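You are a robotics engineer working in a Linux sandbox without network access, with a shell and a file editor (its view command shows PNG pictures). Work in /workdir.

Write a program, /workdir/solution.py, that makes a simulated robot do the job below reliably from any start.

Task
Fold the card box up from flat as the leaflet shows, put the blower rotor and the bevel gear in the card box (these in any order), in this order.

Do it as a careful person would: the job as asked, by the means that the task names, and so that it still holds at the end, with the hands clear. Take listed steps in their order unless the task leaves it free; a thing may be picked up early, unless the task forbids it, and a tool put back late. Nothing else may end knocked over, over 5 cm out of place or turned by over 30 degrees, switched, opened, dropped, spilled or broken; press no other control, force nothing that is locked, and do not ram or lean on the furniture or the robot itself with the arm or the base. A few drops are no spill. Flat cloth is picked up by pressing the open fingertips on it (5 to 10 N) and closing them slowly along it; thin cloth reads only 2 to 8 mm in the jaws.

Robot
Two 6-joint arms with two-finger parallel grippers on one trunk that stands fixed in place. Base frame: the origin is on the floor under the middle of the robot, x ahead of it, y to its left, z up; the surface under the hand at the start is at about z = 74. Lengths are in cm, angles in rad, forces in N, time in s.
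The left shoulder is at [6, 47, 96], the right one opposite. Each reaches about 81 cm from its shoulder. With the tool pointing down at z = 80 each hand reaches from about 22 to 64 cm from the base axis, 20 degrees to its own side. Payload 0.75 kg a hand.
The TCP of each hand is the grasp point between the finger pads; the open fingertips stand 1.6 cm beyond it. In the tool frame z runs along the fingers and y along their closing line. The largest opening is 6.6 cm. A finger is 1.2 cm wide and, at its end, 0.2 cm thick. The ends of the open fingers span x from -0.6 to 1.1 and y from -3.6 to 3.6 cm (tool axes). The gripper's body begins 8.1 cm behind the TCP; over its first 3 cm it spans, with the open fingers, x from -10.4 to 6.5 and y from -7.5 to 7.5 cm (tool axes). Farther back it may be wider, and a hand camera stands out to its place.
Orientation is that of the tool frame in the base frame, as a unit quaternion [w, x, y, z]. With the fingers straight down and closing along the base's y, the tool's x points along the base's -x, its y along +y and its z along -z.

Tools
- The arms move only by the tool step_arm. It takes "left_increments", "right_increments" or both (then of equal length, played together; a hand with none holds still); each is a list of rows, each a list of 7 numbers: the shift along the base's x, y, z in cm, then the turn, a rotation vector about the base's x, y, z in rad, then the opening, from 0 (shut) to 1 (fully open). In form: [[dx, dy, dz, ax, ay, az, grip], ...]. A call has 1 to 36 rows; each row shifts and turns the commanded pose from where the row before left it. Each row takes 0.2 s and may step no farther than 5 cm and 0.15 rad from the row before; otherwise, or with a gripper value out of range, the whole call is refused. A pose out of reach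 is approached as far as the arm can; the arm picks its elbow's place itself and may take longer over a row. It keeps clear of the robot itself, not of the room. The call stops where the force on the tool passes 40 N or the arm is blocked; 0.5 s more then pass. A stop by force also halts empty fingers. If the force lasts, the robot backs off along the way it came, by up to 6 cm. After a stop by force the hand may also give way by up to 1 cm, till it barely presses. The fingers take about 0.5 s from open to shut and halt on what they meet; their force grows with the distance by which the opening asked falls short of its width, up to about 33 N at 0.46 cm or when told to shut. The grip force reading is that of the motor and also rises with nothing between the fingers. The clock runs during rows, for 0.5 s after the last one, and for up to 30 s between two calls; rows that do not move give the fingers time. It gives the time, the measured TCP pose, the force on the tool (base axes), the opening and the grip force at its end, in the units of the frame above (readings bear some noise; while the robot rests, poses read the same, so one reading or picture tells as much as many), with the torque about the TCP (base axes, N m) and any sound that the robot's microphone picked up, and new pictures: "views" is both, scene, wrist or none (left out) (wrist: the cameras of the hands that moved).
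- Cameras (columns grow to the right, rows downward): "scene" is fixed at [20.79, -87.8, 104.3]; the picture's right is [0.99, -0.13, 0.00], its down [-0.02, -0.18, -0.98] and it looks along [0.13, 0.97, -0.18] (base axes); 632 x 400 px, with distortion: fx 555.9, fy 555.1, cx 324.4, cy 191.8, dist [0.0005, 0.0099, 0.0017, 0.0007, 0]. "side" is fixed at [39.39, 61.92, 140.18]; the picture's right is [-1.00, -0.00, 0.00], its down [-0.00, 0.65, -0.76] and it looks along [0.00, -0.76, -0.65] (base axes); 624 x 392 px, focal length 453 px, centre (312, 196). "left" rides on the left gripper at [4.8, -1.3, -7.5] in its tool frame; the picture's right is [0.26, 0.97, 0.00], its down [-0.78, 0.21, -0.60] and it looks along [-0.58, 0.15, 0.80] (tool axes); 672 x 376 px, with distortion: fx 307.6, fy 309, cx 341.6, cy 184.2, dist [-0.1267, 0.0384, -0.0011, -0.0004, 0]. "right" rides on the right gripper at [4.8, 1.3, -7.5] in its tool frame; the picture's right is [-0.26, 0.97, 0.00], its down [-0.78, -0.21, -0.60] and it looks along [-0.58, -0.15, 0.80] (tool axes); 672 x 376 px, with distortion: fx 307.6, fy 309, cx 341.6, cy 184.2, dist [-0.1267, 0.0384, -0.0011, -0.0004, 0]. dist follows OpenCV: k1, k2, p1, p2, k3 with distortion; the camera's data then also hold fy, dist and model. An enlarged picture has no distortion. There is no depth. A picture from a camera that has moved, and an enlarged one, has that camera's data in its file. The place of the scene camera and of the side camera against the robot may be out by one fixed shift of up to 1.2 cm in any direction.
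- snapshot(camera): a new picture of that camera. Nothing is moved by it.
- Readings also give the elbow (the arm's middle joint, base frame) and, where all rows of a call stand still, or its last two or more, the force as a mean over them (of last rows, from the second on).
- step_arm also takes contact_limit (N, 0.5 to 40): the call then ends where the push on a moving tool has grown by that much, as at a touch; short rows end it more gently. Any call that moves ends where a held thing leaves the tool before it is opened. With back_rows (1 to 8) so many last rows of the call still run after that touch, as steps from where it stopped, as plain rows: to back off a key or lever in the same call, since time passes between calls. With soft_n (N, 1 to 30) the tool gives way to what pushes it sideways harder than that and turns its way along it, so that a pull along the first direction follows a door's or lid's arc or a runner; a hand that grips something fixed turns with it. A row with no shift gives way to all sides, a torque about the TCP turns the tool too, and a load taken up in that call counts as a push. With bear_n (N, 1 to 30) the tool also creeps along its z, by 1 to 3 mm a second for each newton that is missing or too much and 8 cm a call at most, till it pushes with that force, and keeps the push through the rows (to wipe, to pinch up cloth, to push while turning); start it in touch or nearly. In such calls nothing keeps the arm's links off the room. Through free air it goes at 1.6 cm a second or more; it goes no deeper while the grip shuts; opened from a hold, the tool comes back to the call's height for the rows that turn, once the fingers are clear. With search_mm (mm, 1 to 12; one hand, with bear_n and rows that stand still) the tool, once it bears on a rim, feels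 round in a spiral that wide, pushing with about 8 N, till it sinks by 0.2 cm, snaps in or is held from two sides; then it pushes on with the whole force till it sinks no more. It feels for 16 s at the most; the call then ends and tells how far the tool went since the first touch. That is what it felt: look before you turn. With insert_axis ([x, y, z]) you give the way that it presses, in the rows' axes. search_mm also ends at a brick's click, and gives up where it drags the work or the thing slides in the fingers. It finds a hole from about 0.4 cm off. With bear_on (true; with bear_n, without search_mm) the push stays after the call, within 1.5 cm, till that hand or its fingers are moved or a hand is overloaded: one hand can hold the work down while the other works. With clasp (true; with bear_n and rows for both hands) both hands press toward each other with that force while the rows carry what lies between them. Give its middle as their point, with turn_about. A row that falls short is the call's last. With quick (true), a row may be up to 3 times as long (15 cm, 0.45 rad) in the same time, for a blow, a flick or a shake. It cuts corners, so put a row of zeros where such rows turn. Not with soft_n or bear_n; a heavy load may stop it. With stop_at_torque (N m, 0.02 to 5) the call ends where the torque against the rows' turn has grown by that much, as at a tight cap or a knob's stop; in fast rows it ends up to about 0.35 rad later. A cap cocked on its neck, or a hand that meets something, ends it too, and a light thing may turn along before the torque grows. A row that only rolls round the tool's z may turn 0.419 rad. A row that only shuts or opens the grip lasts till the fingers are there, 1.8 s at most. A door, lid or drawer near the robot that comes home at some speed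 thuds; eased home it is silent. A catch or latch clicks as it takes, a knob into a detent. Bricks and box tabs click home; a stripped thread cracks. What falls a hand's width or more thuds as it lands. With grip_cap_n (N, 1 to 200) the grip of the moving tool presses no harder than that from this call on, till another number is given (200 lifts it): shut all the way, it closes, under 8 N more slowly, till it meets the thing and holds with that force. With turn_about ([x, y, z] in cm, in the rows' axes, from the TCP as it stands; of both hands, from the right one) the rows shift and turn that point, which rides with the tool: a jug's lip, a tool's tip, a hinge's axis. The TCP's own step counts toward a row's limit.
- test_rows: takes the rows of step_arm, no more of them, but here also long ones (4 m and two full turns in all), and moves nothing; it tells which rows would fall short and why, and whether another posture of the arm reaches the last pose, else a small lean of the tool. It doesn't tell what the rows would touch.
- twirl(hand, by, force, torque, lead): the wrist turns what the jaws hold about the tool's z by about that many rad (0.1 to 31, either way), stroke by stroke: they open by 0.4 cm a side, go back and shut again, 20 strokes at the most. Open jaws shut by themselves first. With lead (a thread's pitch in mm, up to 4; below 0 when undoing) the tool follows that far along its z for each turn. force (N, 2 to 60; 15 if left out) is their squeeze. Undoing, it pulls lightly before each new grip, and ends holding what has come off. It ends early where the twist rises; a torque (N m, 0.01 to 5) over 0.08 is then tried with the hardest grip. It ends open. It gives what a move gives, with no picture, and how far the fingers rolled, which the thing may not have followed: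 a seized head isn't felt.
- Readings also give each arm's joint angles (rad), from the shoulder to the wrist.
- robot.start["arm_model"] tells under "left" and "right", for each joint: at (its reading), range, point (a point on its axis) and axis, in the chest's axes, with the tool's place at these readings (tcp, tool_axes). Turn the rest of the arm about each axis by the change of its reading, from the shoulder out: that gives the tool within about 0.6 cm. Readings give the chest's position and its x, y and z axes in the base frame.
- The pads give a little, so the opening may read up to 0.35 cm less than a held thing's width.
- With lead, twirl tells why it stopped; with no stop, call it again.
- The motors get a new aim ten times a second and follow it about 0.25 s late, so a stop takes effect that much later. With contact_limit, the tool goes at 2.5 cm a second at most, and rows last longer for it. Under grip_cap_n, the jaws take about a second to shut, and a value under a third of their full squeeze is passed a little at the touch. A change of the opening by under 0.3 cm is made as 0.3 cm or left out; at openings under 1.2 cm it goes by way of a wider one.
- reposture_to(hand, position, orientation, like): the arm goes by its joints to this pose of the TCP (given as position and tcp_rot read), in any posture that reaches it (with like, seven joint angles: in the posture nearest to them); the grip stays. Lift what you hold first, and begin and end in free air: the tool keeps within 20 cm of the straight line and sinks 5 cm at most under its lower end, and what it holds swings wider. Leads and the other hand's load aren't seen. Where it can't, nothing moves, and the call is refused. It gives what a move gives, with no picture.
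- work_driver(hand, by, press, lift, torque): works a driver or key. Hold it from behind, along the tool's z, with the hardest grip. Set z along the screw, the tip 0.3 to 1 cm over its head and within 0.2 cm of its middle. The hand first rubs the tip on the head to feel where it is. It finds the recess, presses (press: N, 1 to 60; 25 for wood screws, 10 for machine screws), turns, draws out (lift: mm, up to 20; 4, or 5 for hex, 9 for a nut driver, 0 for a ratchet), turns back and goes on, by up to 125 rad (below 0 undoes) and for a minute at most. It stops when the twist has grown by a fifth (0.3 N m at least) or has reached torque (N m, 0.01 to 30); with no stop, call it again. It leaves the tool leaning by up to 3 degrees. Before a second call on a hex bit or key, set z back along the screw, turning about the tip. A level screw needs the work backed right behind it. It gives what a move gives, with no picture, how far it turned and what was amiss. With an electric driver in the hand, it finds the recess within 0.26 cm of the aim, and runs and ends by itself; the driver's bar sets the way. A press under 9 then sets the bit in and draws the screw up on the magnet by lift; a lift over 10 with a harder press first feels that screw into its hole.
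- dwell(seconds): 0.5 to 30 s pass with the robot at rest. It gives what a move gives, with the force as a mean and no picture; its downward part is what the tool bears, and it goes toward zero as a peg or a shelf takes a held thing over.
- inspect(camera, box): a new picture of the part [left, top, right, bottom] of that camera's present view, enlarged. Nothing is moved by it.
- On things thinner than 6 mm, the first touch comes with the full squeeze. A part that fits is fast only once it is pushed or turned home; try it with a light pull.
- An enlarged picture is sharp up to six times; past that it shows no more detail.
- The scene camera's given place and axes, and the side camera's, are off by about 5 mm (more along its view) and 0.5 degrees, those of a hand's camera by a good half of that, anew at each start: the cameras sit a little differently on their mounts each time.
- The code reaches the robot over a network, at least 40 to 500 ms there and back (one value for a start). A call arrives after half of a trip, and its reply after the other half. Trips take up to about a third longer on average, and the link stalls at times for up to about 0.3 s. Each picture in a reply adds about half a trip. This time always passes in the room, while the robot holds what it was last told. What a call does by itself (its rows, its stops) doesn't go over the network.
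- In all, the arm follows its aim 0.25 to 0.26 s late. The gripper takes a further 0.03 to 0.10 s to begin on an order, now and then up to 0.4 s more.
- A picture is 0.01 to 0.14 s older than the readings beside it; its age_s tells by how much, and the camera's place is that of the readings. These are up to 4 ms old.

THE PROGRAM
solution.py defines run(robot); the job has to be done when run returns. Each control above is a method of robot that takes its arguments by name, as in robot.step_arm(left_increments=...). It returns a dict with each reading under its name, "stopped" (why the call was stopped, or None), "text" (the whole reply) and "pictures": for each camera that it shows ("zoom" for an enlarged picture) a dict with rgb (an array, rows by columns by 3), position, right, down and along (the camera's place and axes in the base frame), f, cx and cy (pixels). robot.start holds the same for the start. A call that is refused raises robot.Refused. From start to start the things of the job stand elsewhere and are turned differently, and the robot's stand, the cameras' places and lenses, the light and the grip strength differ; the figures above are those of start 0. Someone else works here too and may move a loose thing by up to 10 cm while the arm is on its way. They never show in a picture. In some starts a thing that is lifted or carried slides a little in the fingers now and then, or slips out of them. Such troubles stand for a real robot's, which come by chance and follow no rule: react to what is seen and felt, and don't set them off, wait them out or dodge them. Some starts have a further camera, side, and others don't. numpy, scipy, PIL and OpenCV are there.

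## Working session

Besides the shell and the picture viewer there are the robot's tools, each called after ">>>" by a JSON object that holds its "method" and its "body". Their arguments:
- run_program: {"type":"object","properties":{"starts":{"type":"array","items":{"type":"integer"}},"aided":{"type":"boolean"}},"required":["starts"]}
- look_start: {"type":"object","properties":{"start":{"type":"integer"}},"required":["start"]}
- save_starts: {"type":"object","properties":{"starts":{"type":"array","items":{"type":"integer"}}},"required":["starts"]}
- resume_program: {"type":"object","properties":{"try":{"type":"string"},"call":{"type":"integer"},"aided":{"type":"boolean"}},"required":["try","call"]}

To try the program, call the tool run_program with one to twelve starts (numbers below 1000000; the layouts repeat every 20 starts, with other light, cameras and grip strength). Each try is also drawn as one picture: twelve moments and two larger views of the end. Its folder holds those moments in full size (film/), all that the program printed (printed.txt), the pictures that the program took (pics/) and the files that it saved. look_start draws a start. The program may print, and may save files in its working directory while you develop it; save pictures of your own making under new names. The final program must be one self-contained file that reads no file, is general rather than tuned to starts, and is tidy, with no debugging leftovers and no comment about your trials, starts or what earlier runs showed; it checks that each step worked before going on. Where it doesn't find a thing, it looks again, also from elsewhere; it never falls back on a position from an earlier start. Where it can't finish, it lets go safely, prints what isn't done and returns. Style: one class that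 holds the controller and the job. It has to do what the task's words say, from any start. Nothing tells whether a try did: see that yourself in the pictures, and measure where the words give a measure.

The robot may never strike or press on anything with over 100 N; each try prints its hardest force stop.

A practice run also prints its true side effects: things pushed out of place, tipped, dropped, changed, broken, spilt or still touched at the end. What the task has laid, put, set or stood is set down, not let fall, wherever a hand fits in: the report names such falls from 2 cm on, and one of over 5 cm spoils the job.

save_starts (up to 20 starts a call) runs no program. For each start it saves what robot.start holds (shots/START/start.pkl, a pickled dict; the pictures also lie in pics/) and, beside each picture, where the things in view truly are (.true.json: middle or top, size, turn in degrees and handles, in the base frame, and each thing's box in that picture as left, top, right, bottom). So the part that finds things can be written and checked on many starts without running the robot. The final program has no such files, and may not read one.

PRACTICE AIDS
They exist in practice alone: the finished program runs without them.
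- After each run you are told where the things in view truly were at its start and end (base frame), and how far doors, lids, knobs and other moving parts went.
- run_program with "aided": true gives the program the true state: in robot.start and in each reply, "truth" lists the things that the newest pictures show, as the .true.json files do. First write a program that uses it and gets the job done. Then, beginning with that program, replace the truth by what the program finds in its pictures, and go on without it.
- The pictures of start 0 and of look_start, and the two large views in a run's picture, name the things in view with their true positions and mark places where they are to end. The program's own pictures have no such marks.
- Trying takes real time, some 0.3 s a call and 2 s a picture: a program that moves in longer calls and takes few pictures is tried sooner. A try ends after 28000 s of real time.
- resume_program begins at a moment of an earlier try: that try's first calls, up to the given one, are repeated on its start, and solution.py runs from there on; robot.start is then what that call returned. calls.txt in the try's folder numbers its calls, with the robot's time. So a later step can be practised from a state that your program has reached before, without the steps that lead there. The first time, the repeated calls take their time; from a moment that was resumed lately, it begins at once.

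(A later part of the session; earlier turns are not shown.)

```bash
cd /workdir; sed -n 421,900p p3.py
```

```text
            self.drag(goal, hand)
            self.ease(hand)
        self.clamp(hand) if firm else self.bear(12, hand)
        self.show(hand, 'hold')  #D

    def slide_blank(self):
        """Slide and turn the flat blank with both hands, till it lies across in front of the robot."""
        self.hover("left", [(0, 7), (3, 7)], 13)
        self.hover("right", [(0, -7), (0, -14), (0, -20)], 19, 31)
        self.bear(10, *HANDS)
        self.drag([32, self.clear_of_tray(24.5, 17), 0], *HANDS)
        self.move(**{hand: [(None, None, None, NO_PUSH), (self.target(hand)[0] + 9 * EZ,), (None, None, 1)] for hand in HANDS})
        self.look("left", (1.5, 1.5, 4))

    def pinch_wall(self, hand):
        """Take the back wall between the fingers, upright."""
        if self.pinching == hand and self.opening(hand) > 0.08:
            return
        s = own_side(hand)
        spot = np.array([6.85, 3.5 * s, 3.2])
        self.withdraw(other(hand), 22)
        choice = self.first_reachable(hand, [spot, spot + 9 * EZ], [(90 * s, 1, lean * s) for lean in range(18, 35, 4)])
        self.travel(hand, self.world(spot + [-2, 0, 9]), self.tool(*choice), 1)
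        self.look(hand, (1, 1, 3), {wall(side): 2 for side in WALLS if self.angles[wall(side)] > 10})
        axes = self.tool(*choice)
        self.pinching = hand
        self.move(grip_cap_n=200, **{hand: [(self.world(spot) - 5 * axes[:, 2], axes, 0.6), (self.world(spot),), (None, None, 0), ()]})
        self.show(hand, 'pinched')  #D
        if self.opening(hand) < 0.08:
            raise RuntimeError("the fingers missed the wall")

    def carry(self, hand, goal):
        """Slide and turn the box to this pose by the wall that the hand pinches, and keep it down on the table."""
        if np.linalg.norm((goal - self.box) * [1, 1, 0.2]) > 1.3:
            (point, axes), spot, frame = self.target(hand), self.local(self.pose(hand)[0]), self.frame()
            self.box = np.array(goal, float)
            there = np.r_[self.world(spot)[:2], point[2]], self.frame() @ frame.T @ axes
            self.move(speed=1.5, spin=0.06, rebase=False, **{hand: [(None, None, None, NO_PUSH), there]})
        self.go(hand, push=-7 * EZ, rebase=False)
        self.show(hand, 'carried')  #D

    def straighten(self):
        """Bring a partly folded box that lies askew or far off back in front of the robot."""
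        hand = "left" if self.box[1] > 2 else "right"
        self.pinch_wall(hand)
        self.carry(hand, [32, self.clear_of_tray(24.5, 17), 0])
        self.view_end(own_side(hand), 0, {})

    # ---- The long walls ----

    def wall_tool(self, side, points, lean_x, lean_y):
        return self.first_reachable("left", points, [(yaw, lean_x * side, lean) for lean in (lean_y, lean_y + 10) for yaw in (90, 80, 70, 60)])

    def open_wall(self, side):
        """Catch a flat wall's edge with one finger's tip and turn it up, so that it springs back to a gap over the table."""
        self.hold("right", (0.5 * side, -13.5), 32 if side > 0 else 37.5, grip=1, firm=True)
        choice = self.wall_tool(side, [[10.2 * side, -9.3, 1], [6 * side, -9.3, 4], [11 * side, -9.3, 7]], 9, 8)

        def at(radius, height):
            return self.by_finger([(6.65 + radius) * side, -9.3, height], self.tool(*choice), side * EX)

        self.travel("left", at(WALL_LENGTH - 1, 8), self.tool(*choice), 1, 9)
        self.look("left", (1, 1, 3))
        axes, inward, down = self.tool(*choice), -side * self.frame() @ EX, self.push["right"] * EZ
        self.go("left", at(WALL_LENGTH + 0.45, 3), axes)
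        self.settle("left", at(WALL_LENGTH + 0.45, 0.6), axes)
        self.move(rebase=False, left=[(at(WALL_LENGTH + 0.45, 0), axes), (None, None, None, -7 * EZ)])
        floor = (self.pose("left")[0] - at(0, 0))[2]
        self.show('left', 'down %.2f' % floor)  #D
        way = [(at(WALL_LENGTH, floor), None, None, n * inward - d * EZ) for n, d in ((5, 9), (10, 9), (10, 7), (10, 5), (10, 3), (10, 1))]
        for a in (2, 5, 9, 14, 20, 26, 32, 38, 44, 50, 56):
            radial, tangent = inward * cos(a) - EZ * sin(a), inward * sin(a) + EZ * cos(a)
            way.append((at(WALL_LENGTH * cos(a), floor + WALL_LENGTH * sin(a)), None, None,
                        10 * min(1, 1.25 - a / 80) * radial + 3 * min(a / 10, 1) * tangent))
        for step in way:
            self.move(rebase=False, left=[step], right=[(None, None, None, down - 0.6 * step[3] * [1, 1, 0])])
            self.miss('left')  #D
        self.move(rebase=False, right=[(None, None, None, down)],
                  left=[(at(WALL_LENGTH + 1, WALL_LENGTH * sin(56)), None, None, NO_PUSH), (at(WALL_LENGTH + 1.5, 7),)])
        self.aim["left"] = self.read("left")
        self.look("left", (0.7, 0.7, 3), {wall(side): 8}, [{wall(side): a} for a in (2, 14, 26)])
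        if self.angles[wall(side)] < 10:
            self.angles[wall(side)] = min(self.angles[wall(side)], 2)

    def raise_wall(self, side):
        """Put one finger under a wall's raised edge and carry the wall well past upright, from where it springs back."""
        index = wall(side)
        self.hold("right", (-1.2 * side, -9.2), 32 if side > 0 else 37.5)
        choice = self.wall_tool(side, [[10.5 * side, -2.5, 1], [3 * side, -2.5, 6], [-1.5 * side, -2.5, 2]], 14, 12)
        down = self.push["right"] * EZ

        def carrying(a, gap=-0.25):
            if a > 75:
                radius, height = (WALL_LENGTH - 1.35) * cos(a) + 0.15 * sin(a), (WALL_LENGTH - 1.35) * sin(a) - 0.15 * cos(a)
            else:
                below = min(1.35, WALL_LENGTH * sin(a) - 0.15)
                radius, height = WALL_LENGTH * cos(a) - below * 0.25 + gap, WALL_LENGTH * sin(a) - below
            return self.by_finger([(6.65 + radius) * side, -2.5, HALF_CARD + height], self.tool(*choice), side * EX)

        def bend(angles, shares):
            pushes = [share * WALL_MOMENT / (WALL_LENGTH - 1.35 * (a > 75)) * (EZ * cos(a) - side * self.frame() @ EX * sin(a))
                      for a, share in zip(angles, shares)]
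            self.move(speed=1.2, rebase=False, left=[(carrying(a), None, None, push) for a, push in zip(angles, pushes)],
                      right=[(None, None, None, down - 0.8 * push * [1, 1, 0]) for push in pushes])
            self.miss('left')  #D

        self.travel("left", carrying(self.angles[index], 0.8) + 7 * EZ, self.tool(*choice), 1, 7)
        self.look("left", loose={index: 3})
        start = self.angles[index]
        self.go("left", carrying(start, 0.8) + 3 * EZ, self.tool(*choice))
        self.settle("left", carrying(start, 0.8), self.tool(*choice))
        for part in np.array_split(np.linspace(start, 145, 18), 3):
            bend(part, np.minimum((part - start) / 25, 1))
        self.keep(14)
        self.miss('left')  #D
        bend(np.linspace(145, 87, 7), np.linspace(0.8, 0, 7))
        self.move(left=[(carrying(75, 1), None, None, NO_PUSH), (carrying(75, 1) + 4 * EZ,)])
        ears = [ear(side, end) for end in (-1, 1)]
        self.look("left", (1, 1, 4), {index: 6, **dict.fromkeys(ears, 3)}, [{}, {index: 60}, {index: 85, **dict.fromkeys(ears, -8)}])

    def square_walls(self, end):
        """Push the long walls, which sag outward as their ears are folded, upright again."""
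        hand = hand_at(end)
        if not self.push[other(hand)].any():
            self.hover(other(hand), [(0, -3 * end)], 16, 28, 1)
            self.bear(12, other(hand))
        for side in WALLS:
            choice = self.first_reachable(hand, [[3 * side, 7 * end, 3], [6 * side, 7 * end, 9]],
                                          [(90 * end, 0, lean * end) for lean in range(18, 40, 3)])
            axes = self.tool(*choice)
            start, stop = (self.by_finger([x * side, 7 * end, 4], axes, side * EX) for x in (9.6, 6.75))
            self.travel(hand, start, axes, 1, 9)
            self.go(hand, stop, push=-1.5 * side * self.frame() @ EX, speed=1, rebase=False)
            self.keep(2)
            self.miss(hand)  #D
            self.move(**{hand: [((start + stop) / 2, None, None, NO_PUSH), (start + 5 * EZ,)]})
            self.angles[wall(side)] = 86
        self.squared = True

    # ---- The ears ----

    def fold_ear(self, side, end, peak=136):
        """Push an ear round its crease with one fingertip, low down and near its end, so that its wall stays put."""
        hand, index, x = hand_at(end), ear(side, end), 31 if side > 0 else 37
        if end > 0:
            self.hold("right", (1.2, -9.2), x)
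        else:
            self.hold("left", (0, 3), x, 16, 22, grip=1)
        self.view_end(end, side, {wall(1): 4, wall(-1): 4, ear(1, end): 5, ear(-1, end): 5})

        def arc(angle):
            reach = np.interp(angle, (0, 70), (5.1, 4.6))
            return self.on_panel(index, [8.2 * side, (10.5 + reach) * end, 0], {index: angle, wall(side): 85})

        def at(angle, opening, newtons):
            axes = self.tool(choice[0], side * np.interp(angle, (20, 110), (8, -12)), *choice[2:])
            push = newtons * self.frame() @ unit(arc(angle + 1) - arc(angle))
            return self.by_finger(arc(angle), axes, side * EX, opening), axes, opening / OPEN, push

        def ahead(angle):
            return at(angle, np.interp(angle, (0, 50, 90, 112), (5, 2.4, 2.4, 0)), 2 * (angle > -10))

        choice = self.first_reachable(hand, [arc(90), arc(peak) + [1, -1.5 * end, 0]],
                                      [((102 - lean) * end, -12 * side, lean * end, (lean - 12) * end) for lean in range(12, 40, 4)])
        start, axes, grip, _ = ahead(-28)
        self.travel(hand, start + 7 * EZ, axes, grip)
        self.go(hand, start, speed=2)
        for part in np.array_split(np.linspace(-16, peak, 16), 4):
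            self.move(rebase=False, **{hand: [ahead(a) for a in part]})
            self.miss(hand)  #D
        self.keep(10)
        self.move(**{hand: [at(a, 0, 0) for a in np.linspace(peak - 15, 65, 5)]})
        self.view_end(end, side, {wall(side): 4, index: 8}, [{index: a} for a in (0, 45, 85)])

    # ---- The end walls ----

    def view_flap(self, end, *guesses):
        self.view_end(end, 0, {**flap(end, 5, 6, 6), ear(1, end): 4, ear(-1, end): 4}, [flap(end, *guess) for guess in guesses])

    def crease_flap(self, end, lift=3.0):
        """Lift the box a little by its wall, put a finger under an end flap, raise the flap and bend its top over."""
        hand, holder, choice = hand_at(end), hand_at(-end), (0, 0, 35 * end)
        self.pinch_wall(holder)
        self.carry(holder, [32, self.clear_of_tray(24.5, 17) if end < 0 else self.clear_of_tray(11.8, 7), 0])
        held = self.target(holder)[0]

        def at(point):
            return self.by_finger(point + 3 * EX, self.tool(*choice), end * EY), self.tool(*choice), 1

        def carrying(rise, roll):
            slope = max(rise + roll, 55)
            return self.on_flap(end, rise, roll, 23.77) - 2 * np.array([0, end * cos(slope), sin(slope)])

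        def bend(states, newtons, shift=0.0):
            way, back, grip = [], [], self.target(holder)[0]
            for k, state in enumerate(states, 1):
                self.box[1] += shift / len(states)
                push = newtons * self.frame() @ unit(carrying(*np.add(state, 1)) - carrying(*state))
                way.append((*at(carrying(*state)), push))
                back.append((grip + shift * k / len(states) * EY, None, None, -7 * EZ - 0.8 * push * [1, 1, 0]))
            self.move(speed=1.5, rebase=False, **{hand: way, holder: back})
            self.miss(hand)  #D

        self.view_flap(end, self.angles[outer(end):][:3])
        self.travel(hand, *at(np.array([0, 25 * end, 6])), 8)
        self.go(hand, *at(np.array([0, 25 * end, 1.2])), speed=2)
        self.go(holder, held + lift * EZ, push=NO_PUSH, speed=1)
        self.show(holder, 'lifted')  #D
        self.go(hand, *at(carrying(0, 0) + (lift - 0.2) * EZ), speed=1)
        self.miss(hand)  #D
        steps = np.linspace(0, 1, 7)[1:]
        self.move(rebase=False, **{hand: [(*at(carrying(30 * t, 0) + lift * (1 - t) * EZ), 1.5 * t * EZ) for t in steps],
                                   holder: [(held + lift * (1 - t) * EZ, None, None, -7 * t * EZ) for t in steps]})
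        self.miss(hand)  #D
        bend(((38, 4), (48, 8)), 2.5)
        bend(((58, 13), (68, 20)), 2.5, self.clear_of_tray(13, 10) - self.box[1] if end < 0 else 0)
        bend(((78, 30), (85, 43), (88, 58), (88, 72)), 2.5)
        self.keep(5)
        bend(((78, 62), (64, 50), (50, 38), (42, 28)), 0)
        self.go(hand, self.world([0, 17 * end, 15]))
        self.view_flap(end, (0, 0, 0), (18, 3, 0), (50, 24, 3))

    def roll_flap(self, end):
        """Push an end flap over the ears with the inner finger, then pinch the doubled wall and push its tabs home."""
        hand, holder = hand_at(end), hand_at(-end)
        goal = [32, self.clear_of_tray(13, 10) if end < 0 else self.clear_of_tray(11.8, 7), 0]
        self.pinch_wall(holder)
        self.carry(holder, goal)
        self.view_flap(end, self.angles[outer(end):][:3])
        axes = self.tool(*self.first_reachable(hand, [[0, 8 * end, 7], [0, 9 * end, 0]], [(0, 0, lean * end) for lean in (3, 6)]))

        def at(point, opening=OPEN):
            return self.by_finger(point, axes, -end * EY, opening), axes, opening / OPEN

        def face(rise, roll):
            return self.on_flap(end, rise, roll, 22.0)

        def pushing(rise, roll):
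            opening = OPEN if roll < 105 else np.interp(roll, (105, 170), (12.5, 11.3)) - face(rise, roll)[1] * end
            return (*at(face(rise, roll), min(opening, OPEN)), 4 * self.frame() @ unit(face(rise, roll + 1) - face(rise, roll)))

        edge = self.on_panel(outer(end) + 2, [0, 23.77 * end, HALF_CARD], {})
        if self.angles[outer(end) + 2] < 60:
            outside = np.array([0, (max(edge[1] * end, 14) + 1.8) * end, edge[2] - 1.6])
            self.travel(hand, *at(outside + 4.6 * EZ), 15)
            self.go(hand, *at(outside))
            for states in (((55, 50), (63, 64), (70, 78), (78, 88)), ((83, 96), (86, 104), (87, 114), (87, 124)),
                           ((87, 134), (87, 144), (88, 154), (88, 164))):
                self.move(speed=1.0, rebase=False, **{hand: [pushing(*state) for state in states]})
                self.miss(hand)  #D
        else:
            self.travel(hand, self.world([0, 10.2 * end, 8]), axes, 0.7)
        self.lock_tabs(end, axes)

    def lock_tabs(self, end, axes):
        """Pinch an end wall low down till it is shut, then drag its inner side down so that the tabs drop into their slots."""
        hand, self.clicks = hand_at(end), 0
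        for x in (0, 3, -3):
            self.go(hand, self.world([x, 10.3 * end, 1.4]), axes, 3.6 / OPEN, NO_PUSH, speed=1.5, grip_cap_n=200)
            self.move(rebase=False, **{hand: [(None, None, 0), (), (), ()]})
            self.show(hand, 'shut')  #D
            self.anchor(hand)
            middle = self.pose(hand)[0]
            self.move(rebase=False, grip_cap_n=10, **{hand: [(), (None, None, None, -10 * EZ), (middle - 0.4 * EZ,), ()]})
            self.show(hand, 'down')  #D
            self.move(grip_cap_n=200, **{hand: [(middle, None, 3.6 / OPEN, NO_PUSH), ()]})
            if self.clicks >= 2:
                break
        self.move(**{hand: [(None, None, 0.7), (self.world([0, 9.5 * end, 11]),)]})
        if self.clicks:
            axes = self.tool(90 * end, 0, 4 * end)
            top = middle + self.frame() @ [-x, -0.55 * end, 0] + (TABLE + 6.7 - middle[2]) * EZ
            self.go(hand, top + 2.5 * EZ, axes, 0)
            self.settle(hand, top + 0.8 * EZ, axes)
            self.bear(16, hand)
            self.show(hand, 'top')  #D
        self.view_flap(end, (50, 24, 3), (52, 56, 37), (90, 85, 95))
        if self.angles[outer(end) + 2] < 60:
            self.squared = False
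        elif self.clicks:
            self.locked.add(end)
            self.angles = self.changed({**flap(end, 90, 85, 95), ear(1, end): 90, ear(-1, end): 90})

    # ---- The parts ----

    def part_tool(self, name):
        """Tool axes for taking a part and for setting it down; they differ by a turn about the vertical only."""
        spot = [*PLACES[name], 0]
        _, _, lean = self.first_reachable("right", [spot, spot + 10 * EZ], [(-90, 0, -lean) for lean in range(12, 29, 4)])
        place = self.local(self.parts[name]) * [1, 1, 0]
        return self.tool(*self.first_reachable("right", [place, place + 9 * EZ], [(-90, 0, lean, swing) for swing in (0, 20, 40, 60)])), lean

    def pick_part(self, name):
        self.withdraw("left", 22)
        axes, self.lean = self.part_tool(name)
        for height in (14, 7, 7):
            aim = self.parts[name] + 1.5 * EZ - (height - 1.5) / -axes[2, 2] * axes[:, 2]
            self.travel("right", aim, axes, 1, 0 if np.linalg.norm(self.pose("right")[0] - aim) < 9 else 14)
            score, place = find_part(self.hand_view("right"), name)
            log(' part', name, score, place, self.T.get(name, {}).get('centre')); self.save_view()  #D
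            if score < 0.6:
                raise RuntimeError(f"the {name} is not where it was")
            moved, self.parts[name] = np.linalg.norm(place - self.parts[name]), place
            if height < 10 and moved < 1.2:
                break
        self.go("right", place + 4 * EZ, axes, 6.1 / OPEN)
        self.settle("right", place + 3.6 * EZ, axes)
        self.go("right", place + 0.1 * EZ, speed=1.2)
        touch = self.pose("right")[0]
        self.show('right', 'touch %s' % (touch - place))  #D
        if touch[2] > TABLE + 1.25:
            raise RuntimeError(f"a finger has landed on something beside the {name}")
        self.go("right", np.r_[place[:2], touch[2] + 0.2])
        self.carried = name
        self.move(grip_cap_n=20, right=[(None, None, 0), (), (), (), (), ()])
        self.show('right', 'gripped %s' % (self.pose('right')[0] - place))  #D
        self.foot = self.pose("right")[0][2] - TABLE
        self.go("right", place + 4 * EZ, speed=1.5)
        self.zoom('side', place, 10)  #D
        if self.opening("right") < 2.5:
            raise RuntimeError(f"the {name} was not caught")

    def place_part(self, name):
        x, y = PLACES[name]
        self.travel("right", self.world([0, -11, 13]), self.tool(-90, 0, self.lean), None, 12)
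        self.look("right", (1, 1, 3))
        axes = self.tool(-90, 0, self.lean)
        self.go("right", self.world([x, y, 10]), axes)
        self.go("right", self.world([x, y, self.foot + 1]), speed=1.5)
        if self.opening("right") < 2.5:
            raise RuntimeError(f"the {name} has slipped out")
        self.go("right", self.world([x, y, self.foot - 0.4]), speed=0.5)
        self.show('right', 'set')  #D
        self.carried = None
        self.move(grip_cap_n=200, right=[(None, None, (self.opening("right") + 1.1) / OPEN), (), ()])
        self.move(speed=2, right=[(self.world([x, y, 10]),), (self.world([x, y - 2, 13]), None, 1)])
        score, place = find_part(self.hand_view("right"), name)
        log(' part', name, score, place, self.T.get(name, {}).get('centre')); self.save_view()  #D
        if score < 0.5 or (abs(self.local(place)[:2]) > [5, 8.5]).any():
            raise RuntimeError(f"the {name} is not in the box")
        self.packed.add(name)

    # ---- The whole job ----

    def next_step(self):
        """The first step that is not done yet, as a method and its arguments."""
        askew = abs(self.box[2]) > 12 or abs(self.box[0] - 34) > 7
        if self.angles[wall(1)] < 10:
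            if abs(self.box[2]) > 6 or np.linalg.norm(self.box[:2] - [32, self.clear_of_tray(24.5, 17)]) > 2.5:
                return (self.slide_blank,)
        elif askew and len(self.locked) < 2:
            return (self.straighten,)
        for side in WALLS:
            if self.angles[wall(side)] < 62:
                return self.open_wall if self.angles[wall(side)] < 10 else self.raise_wall, side
        for side, end in EARS:
            if self.angles[ear(side, end)] < 62:
                return self.fold_ear, side, end
        for end in (-1, 1):
            if end not in self.locked:
                if not self.squared:
                    return self.square_walls, end
                return self.crease_flap if self.angles[outer(end)] < 35 else self.roll_flap, end
        for name in PARTS:
            if name not in self.packed:
                return self.place_part if self.carried == name else self.pick_part, name
        return None

    def work(self):
        """Do step after step. Returns why the job could not be finished, or None."""
        stations = itertools.cycle([((28, 26, -8), (28, 4, -28)), ((36, 16, -18), (25, 10, -22)), ((38, 30, -4), (38, 0, -34))])
        tries, trouble = collections.Counter(), "a step would not work"
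        while True:
            step = self.next_step() if self.seen else (self.survey,)
            if step is None:
                return None
            tries[step] += 1
            if tries[step] > (20 if step == (self.survey,) else 6):
                return trouble
            self.mark(step)  #D
            try:
                step[0](*step[1:]) if self.seen else self.survey(next(stations))
            except (RuntimeError, self.robot.Refused) as error:
                self.failed(error)  #D
                trouble, self.seen = str(error), False

    def finish(self, trouble):
        """Set down what is still held, take the hands away and say how far the job got."""
        for _ in range(3):
            try:
                if self.carried and self.opening("right") > 2.5:
                    self.travel("right", self.parts[self.carried] + self.foot * EZ, self.pose("right")[1], None)
                self.carried = None
                self.clear_hands()
                self.move(**{hand: [(np.array([30, 26 * own_side(hand), TABLE + 24]), DOWN, 1)] for hand in HANDS})
                break
            except (RuntimeError, self.robot.Refused):
                continue
        left = ["the box is not fully folded"] * (len(self.locked) < 2)
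        left += [f"the {name} is not in the box" for name in PARTS if name not in self.packed]
        print(f"Not done: {'; '.join(left)} ({trouble})." if left else "The box is folded and both parts are in it.")


def run(robot):
    job = BoxJob(robot)
    job.finish(job.work())
```

```bash
cd /workdir; cat dbg.py; cat draw.py | head -60
```

```text
import pickle, traceback
np.set_printoptions(precision=2,suppress=True,linewidth=200,legacy='1.25')
_log=open('log.txt','w')
def log(*a):
    _log.write(' '.join(('%.2f'%b if isinstance(b,float) else str(b)) for b in a)+'\n'); _log.flush()
NAMES=['card box','front wall','back wall','right front ear','left front ear','right back ear','left back ear','right outer wall','right wall top','right inner wall','left outer wall','left wall top','left inner wall']
SHORT='b F B rf lf rb lb Ro Rt Ri Lo Lt Li'.split()
def angs(a): return ' '.join(f'{n}{v:.0f}' for n,v in zip(SHORT,a) if abs(v)>=.5)
def overlay(view,box,angles):
    im=np.clip(255*(np.maximum(view.rgb[:,:,::-1],0)/255.)**.7,0,255).astype(np.uint8).copy()
    pl=place_panels(box,angles); P=np.einsum("nij,nj->ni",pl[0][RIM_PANEL],RIM_POINT)+pl[1][RIM_PANEL]
    for p in project(view,P[::2]):
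        if abs(p).max()<2000: cv2.circle(im,tuple(np.int32(p*8)),5,(0,0,255),-1,cv2.LINE_AA,3)
    panel,points,normal,err=match_edges(view,pl,3)
    for p,e in zip(project(view,points),err): cv2.circle(im,tuple(np.int32(p*8)),9,(0,200,0) if abs(e)<1.5 else (0,255,255),-1,cv2.LINE_AA,3)
    return im
def pack(v): return dict(K=v.K,eye=v.eye,axes=v.axes,pivot=v.pivot,rgb=np.clip(v.rgb,0,255).round().astype(np.uint8),valid=v.valid)
class Stop(Exception): pass
class Job(BoxJob):
    until=None; maxfail=4; maxrep=3; tmax=1100
    def __init__(s,robot):
        s.T={}; s.n=0; s.k=0; s.heard(robot.start); BoxJob.__init__(s,robot)
    def heard(s,r):
        for t in r.get('truth') or []: s.T[t['name'].replace('card box ','')]=t
        odd=[l for l in r['text'].split('\n') if l and not l.startswith(('time_s','left_','right_','chest','left joints','right joints')) and 'it has an f' not in l and l!=getattr(s,'_st',0)]
        for l in odd:
            if l.startswith('stops so far'): s._st=l
        if odd and r is not getattr(getattr(s,'robot',None),'start',r): log('  #',odd)
    def tbox(s): b=s.T['card box']; return np.array([*b['centre'][:2],b['yaw']+90])
    def tang(s): return np.array([0]+[s.T[n]['now'] if n in s.T else np.nan for n in NAMES[1:]])
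    def ang(s): return angs(s.tang())+f" box{s.tbox()} t{s.T['card box']['tilt']}" if 'card box' in s.T else ''
    def show(s,h,tag=''):
        p,R=s.pose(h); z=s.frame().T@R[:,2]
        log('',tag,f"t{s.reading['time_s']:.0f}",h[0],s.local(p).round(1),'F',(s.frame().T@s.force(h)).round(),'op %.1f/%.0f'%(s.opening(h),s.reading[h+'_grasp_force']),'|',s.ang())
    def miss(s,h):
        log('   m',(s.frame().T@(s.pose(h)[0]-s.target(h)[0])).round(1),(s.frame().T@s.force(h)).round(),s.local(s.pose(h)[0]).round(1),'H%.0f'%s.force(other(h))[2],s.ang())
    def hand_view(s,h):
        s._v=BoxJob.hand_view(s,h); return s._v
    def save_view(s):
        s.n+=1; pickle.dump(dict(views=[pack(s._v)],T=s.T),open(f'look{s.n:03d}.pkl','wb')); cv2.imwrite(f'fit{s.n:03d}.jpg',overlay(s._v,s.box,s.angles))
    def matched(s,h,views,poses,box_sd,angle_sd,guesses,fits,fit):
        s.n+=1; T='card box' in s.T
        pickle.dump(dict(views=[pack(v) for v in views],hand=h,poses=poses,angles=s.angles,guesses=guesses,box_sd=box_sd,angle_sd=angle_sd,doubt=s.doubt[h],truth=(s.tbox(),s.tang()) if T else None),open(f'look{s.n:03d}.pkl','wb'))
        w=np.degrees(rotvec(fit.views[0].axes@views[0].axes.T@s.twist[h])).round(1)
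        log(f' look{s.n}',h[0],' '.join('%.0f+%.0f/%d'%(1000*f.wrong,1000*(f.cost-f.wrong),f.edges) for f in sorted(fits,key=lambda f:f.cost)[:3]),'box',(fit.box-(s.tbox() if T else 0)).round(1),'dz %.2f'%(s.offset[h]+fit.views[0].pivot-views[0].pivot)[2],'w',w,angs(fit.angles))
        cv2.imwrite(f'fit{s.n:03d}.jpg',overlay(fit.views[0],fit.box,fit.angles))
    def failed(s,e):
        log('FAILED',repr(e),[f.name+':%d'%f.lineno for f in traceback.extract_tb(e.__traceback__)][1:],s.ang()); s.zoom('side',s.world([0,0,3]),28)
        s.nf=getattr(s,'nf',0)+1
        if s.nf>=s.maxfail: raise Stop()
    def zoom(s,cam,p,r=12):
        if cam not in s.robot.start['pictures']: cam='scene'
        c=s.robot.start['pictures'][cam]
        d=np.array(p)-c['position']; z=d@c['along']; u=c['cx']+c['f']*(d@c['right'])/z; v=c['cy']+c['f']*(d@c['down'])/z
        H,W=c['rgb'].shape[:2]; h=min(c['f']*r/z,H/2-1); w=h*W/H; u=np.clip(u,w,W-w); v=np.clip(v,h,H-h)
        q=s.robot.inspect(camera=cam,box=[int(u-w),int(v-h),int(u+w),int(v+h)]); s.heard(q); s.n+=1
        cv2.imwrite(f'fit{s.n:03d}.jpg',np.clip(255*(q['pictures']['zoom']['rgb'][:,:,::-1]/255.)**.7,0,255).astype(np.uint8)); log(' pic',s.n)
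    def mark(s,step):
        s.k+=1; name=step[0].__name__+' '+' '.join(map(str,step[1:]))
        d={k:v for k,v in s.__dict__.items() if k not in('robot','_v','until','maxfail','maxrep','tmax','nf','rep')}; d['reading']={k:v for k,v in s.reading.items() if k!='pictures'}; d['k']=s.k-1
        pickle.dump((d,s.robot.calls,{k:v for k,v in s.robot.start.items() if k!='pictures'},{c:{k:(v if k!='rgb' else np.zeros(v.shape[:2]+(0,))) for k,v in p.items()} for c,p in s.robot.start['pictures'].items()}),open(f'state_{s.k}.pkl','wb'))
        log(f'STEP {s.k}',name,'call',s.robot.calls,'t%.0f'%s.reading['time_s'],'|',s.ang())
        s.rep=getattr(s,'rep',[])+[name]
        if s.until and name.startswith(s.until) or s.reading['time_s']>s.tmax or (s.rep.count(name)>s.maxrep and name!='survey '): raise Stop()
class Counted:
    def __init__(s,robot): s.r=robot; s.calls=0; s.start=robot.start; s.Refused=robot.Refused
    def __getattr__(s,n):
        def f(**k): s.calls+=1; return getattr(s.r,n)(**k)
        return f
def begin(robot):
    if 'STATE' not in globals(): return Job(robot)
    import base64,zlib
    d,robot.calls,start,pics=pickle.loads(zlib.decompress(base64.b64decode(STATE))); robot.start=dict(start,pictures=pics)
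    x=Job.__new__(Job); x.__dict__.update(d); x.robot=robot; return x
def run_(x):
    t=x.work(); x.finish(t); log('END',t,x.ang(),[x.T.get(n,{}).get('centre') for n in PARTS])
def run(robot):
    try:
        x=begin(Counted(robot)); x.__dict__.update(globals().get('OPT',{})); run_(x)
    except Stop: log('stop')
    except Exception: log(traceback.format_exc()[-900:])
from vis import *
def overlay(view,box,angles,radius=3):
    im=np.clip(255*(view.rgb[:,:,::-1]/255.)**.7,0,255).astype(np.uint8).copy()
    im[view.valid==0]=im[view.valid==0]//2+np.uint8([60,0,0])
    panel,points,normal,err,found=match_edges(view,place_panels(box,angles),radius)
    for p,e,f in zip(view.project(points),err,found):
        cv2.circle(im,tuple(np.int32(p*8)),10,(0,200,0) if f and abs(e)<1.5 else (0,255,255) if f else (0,0,255),-1,cv2.LINE_AA,3)
    return im
def sheet(ims,n=2,out='v/a.png',scale=1):
    h=max(i.shape[0] for i in ims); w=max(i.shape[1] for i in ims); o=[]
    for i in ims: c=np.zeros((h,w,3),np.uint8); c[:i.shape[0],:i.shape[1]]=i; o.append(c)
    while len(o)%n: o.append(o[0]*0)
    im=np.vstack([np.hstack(o[i:i+n]) for i in range(0,len(o),n)])
    cv2.imwrite(out,cv2.resize(im,None,fx=scale,fy=scale,interpolation=cv2.INTER_AREA))
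```

```bash
cd /workdir; cat runs/068_start0/log.txt | cut -c1-200 | grep -v "taken" | head -70
```

```text
STEP 1 survey  call 0 t0 |  box[35.4  0.5 36. ] t0
 look1 l 15+55/225 15+56/230 19+55/223 box [-0.3 -0.4 -1. ] dz -0.52 w [ 2.5 -1.5  1.5] 
 look2 r 65+34/167 box [-0.6 -0.4 -1. ] dz -0.88 w [-3.8 -4.2 -2.2] 
 part blower rotor 0.92 [ 32.07 -24.3   74.  ] [32.0, -25.2, 75.7]
 part bevel gear 0.86 [ 38.92 -27.01  74.  ] [39.9, -26.9, 75.6]
STEP 2 slide_blank  call 6 t6 |  box[35.4  0.5 36. ] t0
 unreachable left [(0, 7), (3, 7)] [34.81  0.11 34.98]
FAILED RuntimeError('the card lies out of reach') ['slide_blank:833', 'hover:773']  box[35.4  0.5 36. ] t0
 pic 3
STEP 3 survey  call 7 t6 |  box[35.4  0.5 36. ] t0
 look4 l 18+55/230 23+54/218 42+53/200 box [ 0.1  0.3 -0.8] dz -0.62 w [ 3.9 -2.1  1.9] 
 look5 r 58+32/152 box [ 0.2  0.1 -0.9] dz -1.11 w [-4.6 -3.9 -1.8] 
 part blower rotor 0.97 [ 31.89 -24.86  74.  ] [32.0, -25.2, 75.7]
 part bevel gear 0.86 [ 39.21 -26.76  74.  ] [39.9, -26.9, 75.6]
STEP 4 slide_blank  call 13 t15 |  box[35.4  0.5 36. ] t0
 hover left (3, 7) (90, 0, 13, 0.0)
 look6 l 14+127/100 box [0.3 0.1 0.3] dz -0.07 w [ 1.7 -0.6  1.8] 
 hover right (0, -7) (-90, 0, -19, -0.0)
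 look7 r 14+159/93 box [ 0.4  0.3 -2.2] dz -1.14 w [-4.  -3.1 -1.6] 
 slid [32. 17.  0.] t42 l [1.9 8.  0.4] F [-0. -1.  8.] op 0.0/24 |  box[32.5 14.8 22. ] t0
 slid [32. 17.  0.] t42 r [ 1.8 -7.5  0.4] F [ 7.  2. 14.] op 0.0/26 |  box[32.5 14.8 22. ] t0
 look8 l 225+135/13 box [ -0.    5.4 -18. ] dz -0.02 w [ 1.  -0.4  1.7] 
FAILED RuntimeError('the box does not look as it should') ['slide_blank:838', 'look:696', 'match:686']  box[32.4 14.8 22. ] t0
 pic 9
STEP 5 survey  call 27 t44 |  box[32.4 14.8 22. ] t0
  # ['right hand out of reach, approached as far as the arm can: row 6 (row 6: the arm is stretched; short by 3.2 cm and 0.0 rad)']
FAILED RuntimeError('a pose was out of reach') ['survey:728', 'clear_hands:714', 'move:623']  box[32.4 14.8 22. ] t0
 pic 10
STEP 6 survey  call 30 t48 |  box[32.4 14.8 22. ] t0
 look11 l 18+62/322 18+62/322 18+62/319 box [-0.2 -0.6 -1.1] dz -0.37 w [ 2.3 -1.   1.7] 
 look12 r 60+31/72 box [-0.3 -0.5 -1.2] dz -1.11 w [-4.5 -3.8 -1.6] 
 part blower rotor 0.97 [ 32.12 -24.37  74.  ] [32.0, -25.2, 75.7]
 part bevel gear 0.84 [ 39.84 -26.27  74.  ] [39.9, -26.9, 75.6]
STEP 7 slide_blank  call 36 t56 |  box[32.4 14.8 22. ] t0
 hover left (0, 7) (90, 0, 13, 0.0)
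 look13 l 24+143/85 box [ 0.4 -0.1 -0.3] dz -0.27 w [ 1.2 -0.2  1.6] 
 hover right (0, -7) (-90, 0, -25, -9.0)
 look14 r 8+150/83 box [ 0.5 -0.1 -2.3] dz -1.22 w [-3.3 -3.3 -1.5] 
 slid [32. 17.  0.] t81 l [-1.3  7.9  0.3] F [ 2. -3.  3.] op 0.0/24 |  box[31.7 17.1 13. ] t0
 slid [32. 17.  0.] t81 r [ 0.8 -7.1  0.3] F [ 7.  3. 13.] op 0.0/26 |  box[31.7 17.1 13. ] t0
 look15 l 30+123/85 box [ 0.1 -0.1 -0. ] dz -0.21 w [0.8 0.4 1.4] 
STEP 8 slide_blank  call 49 t84 |  box[31.7 17.1 13. ] t0
stop
```

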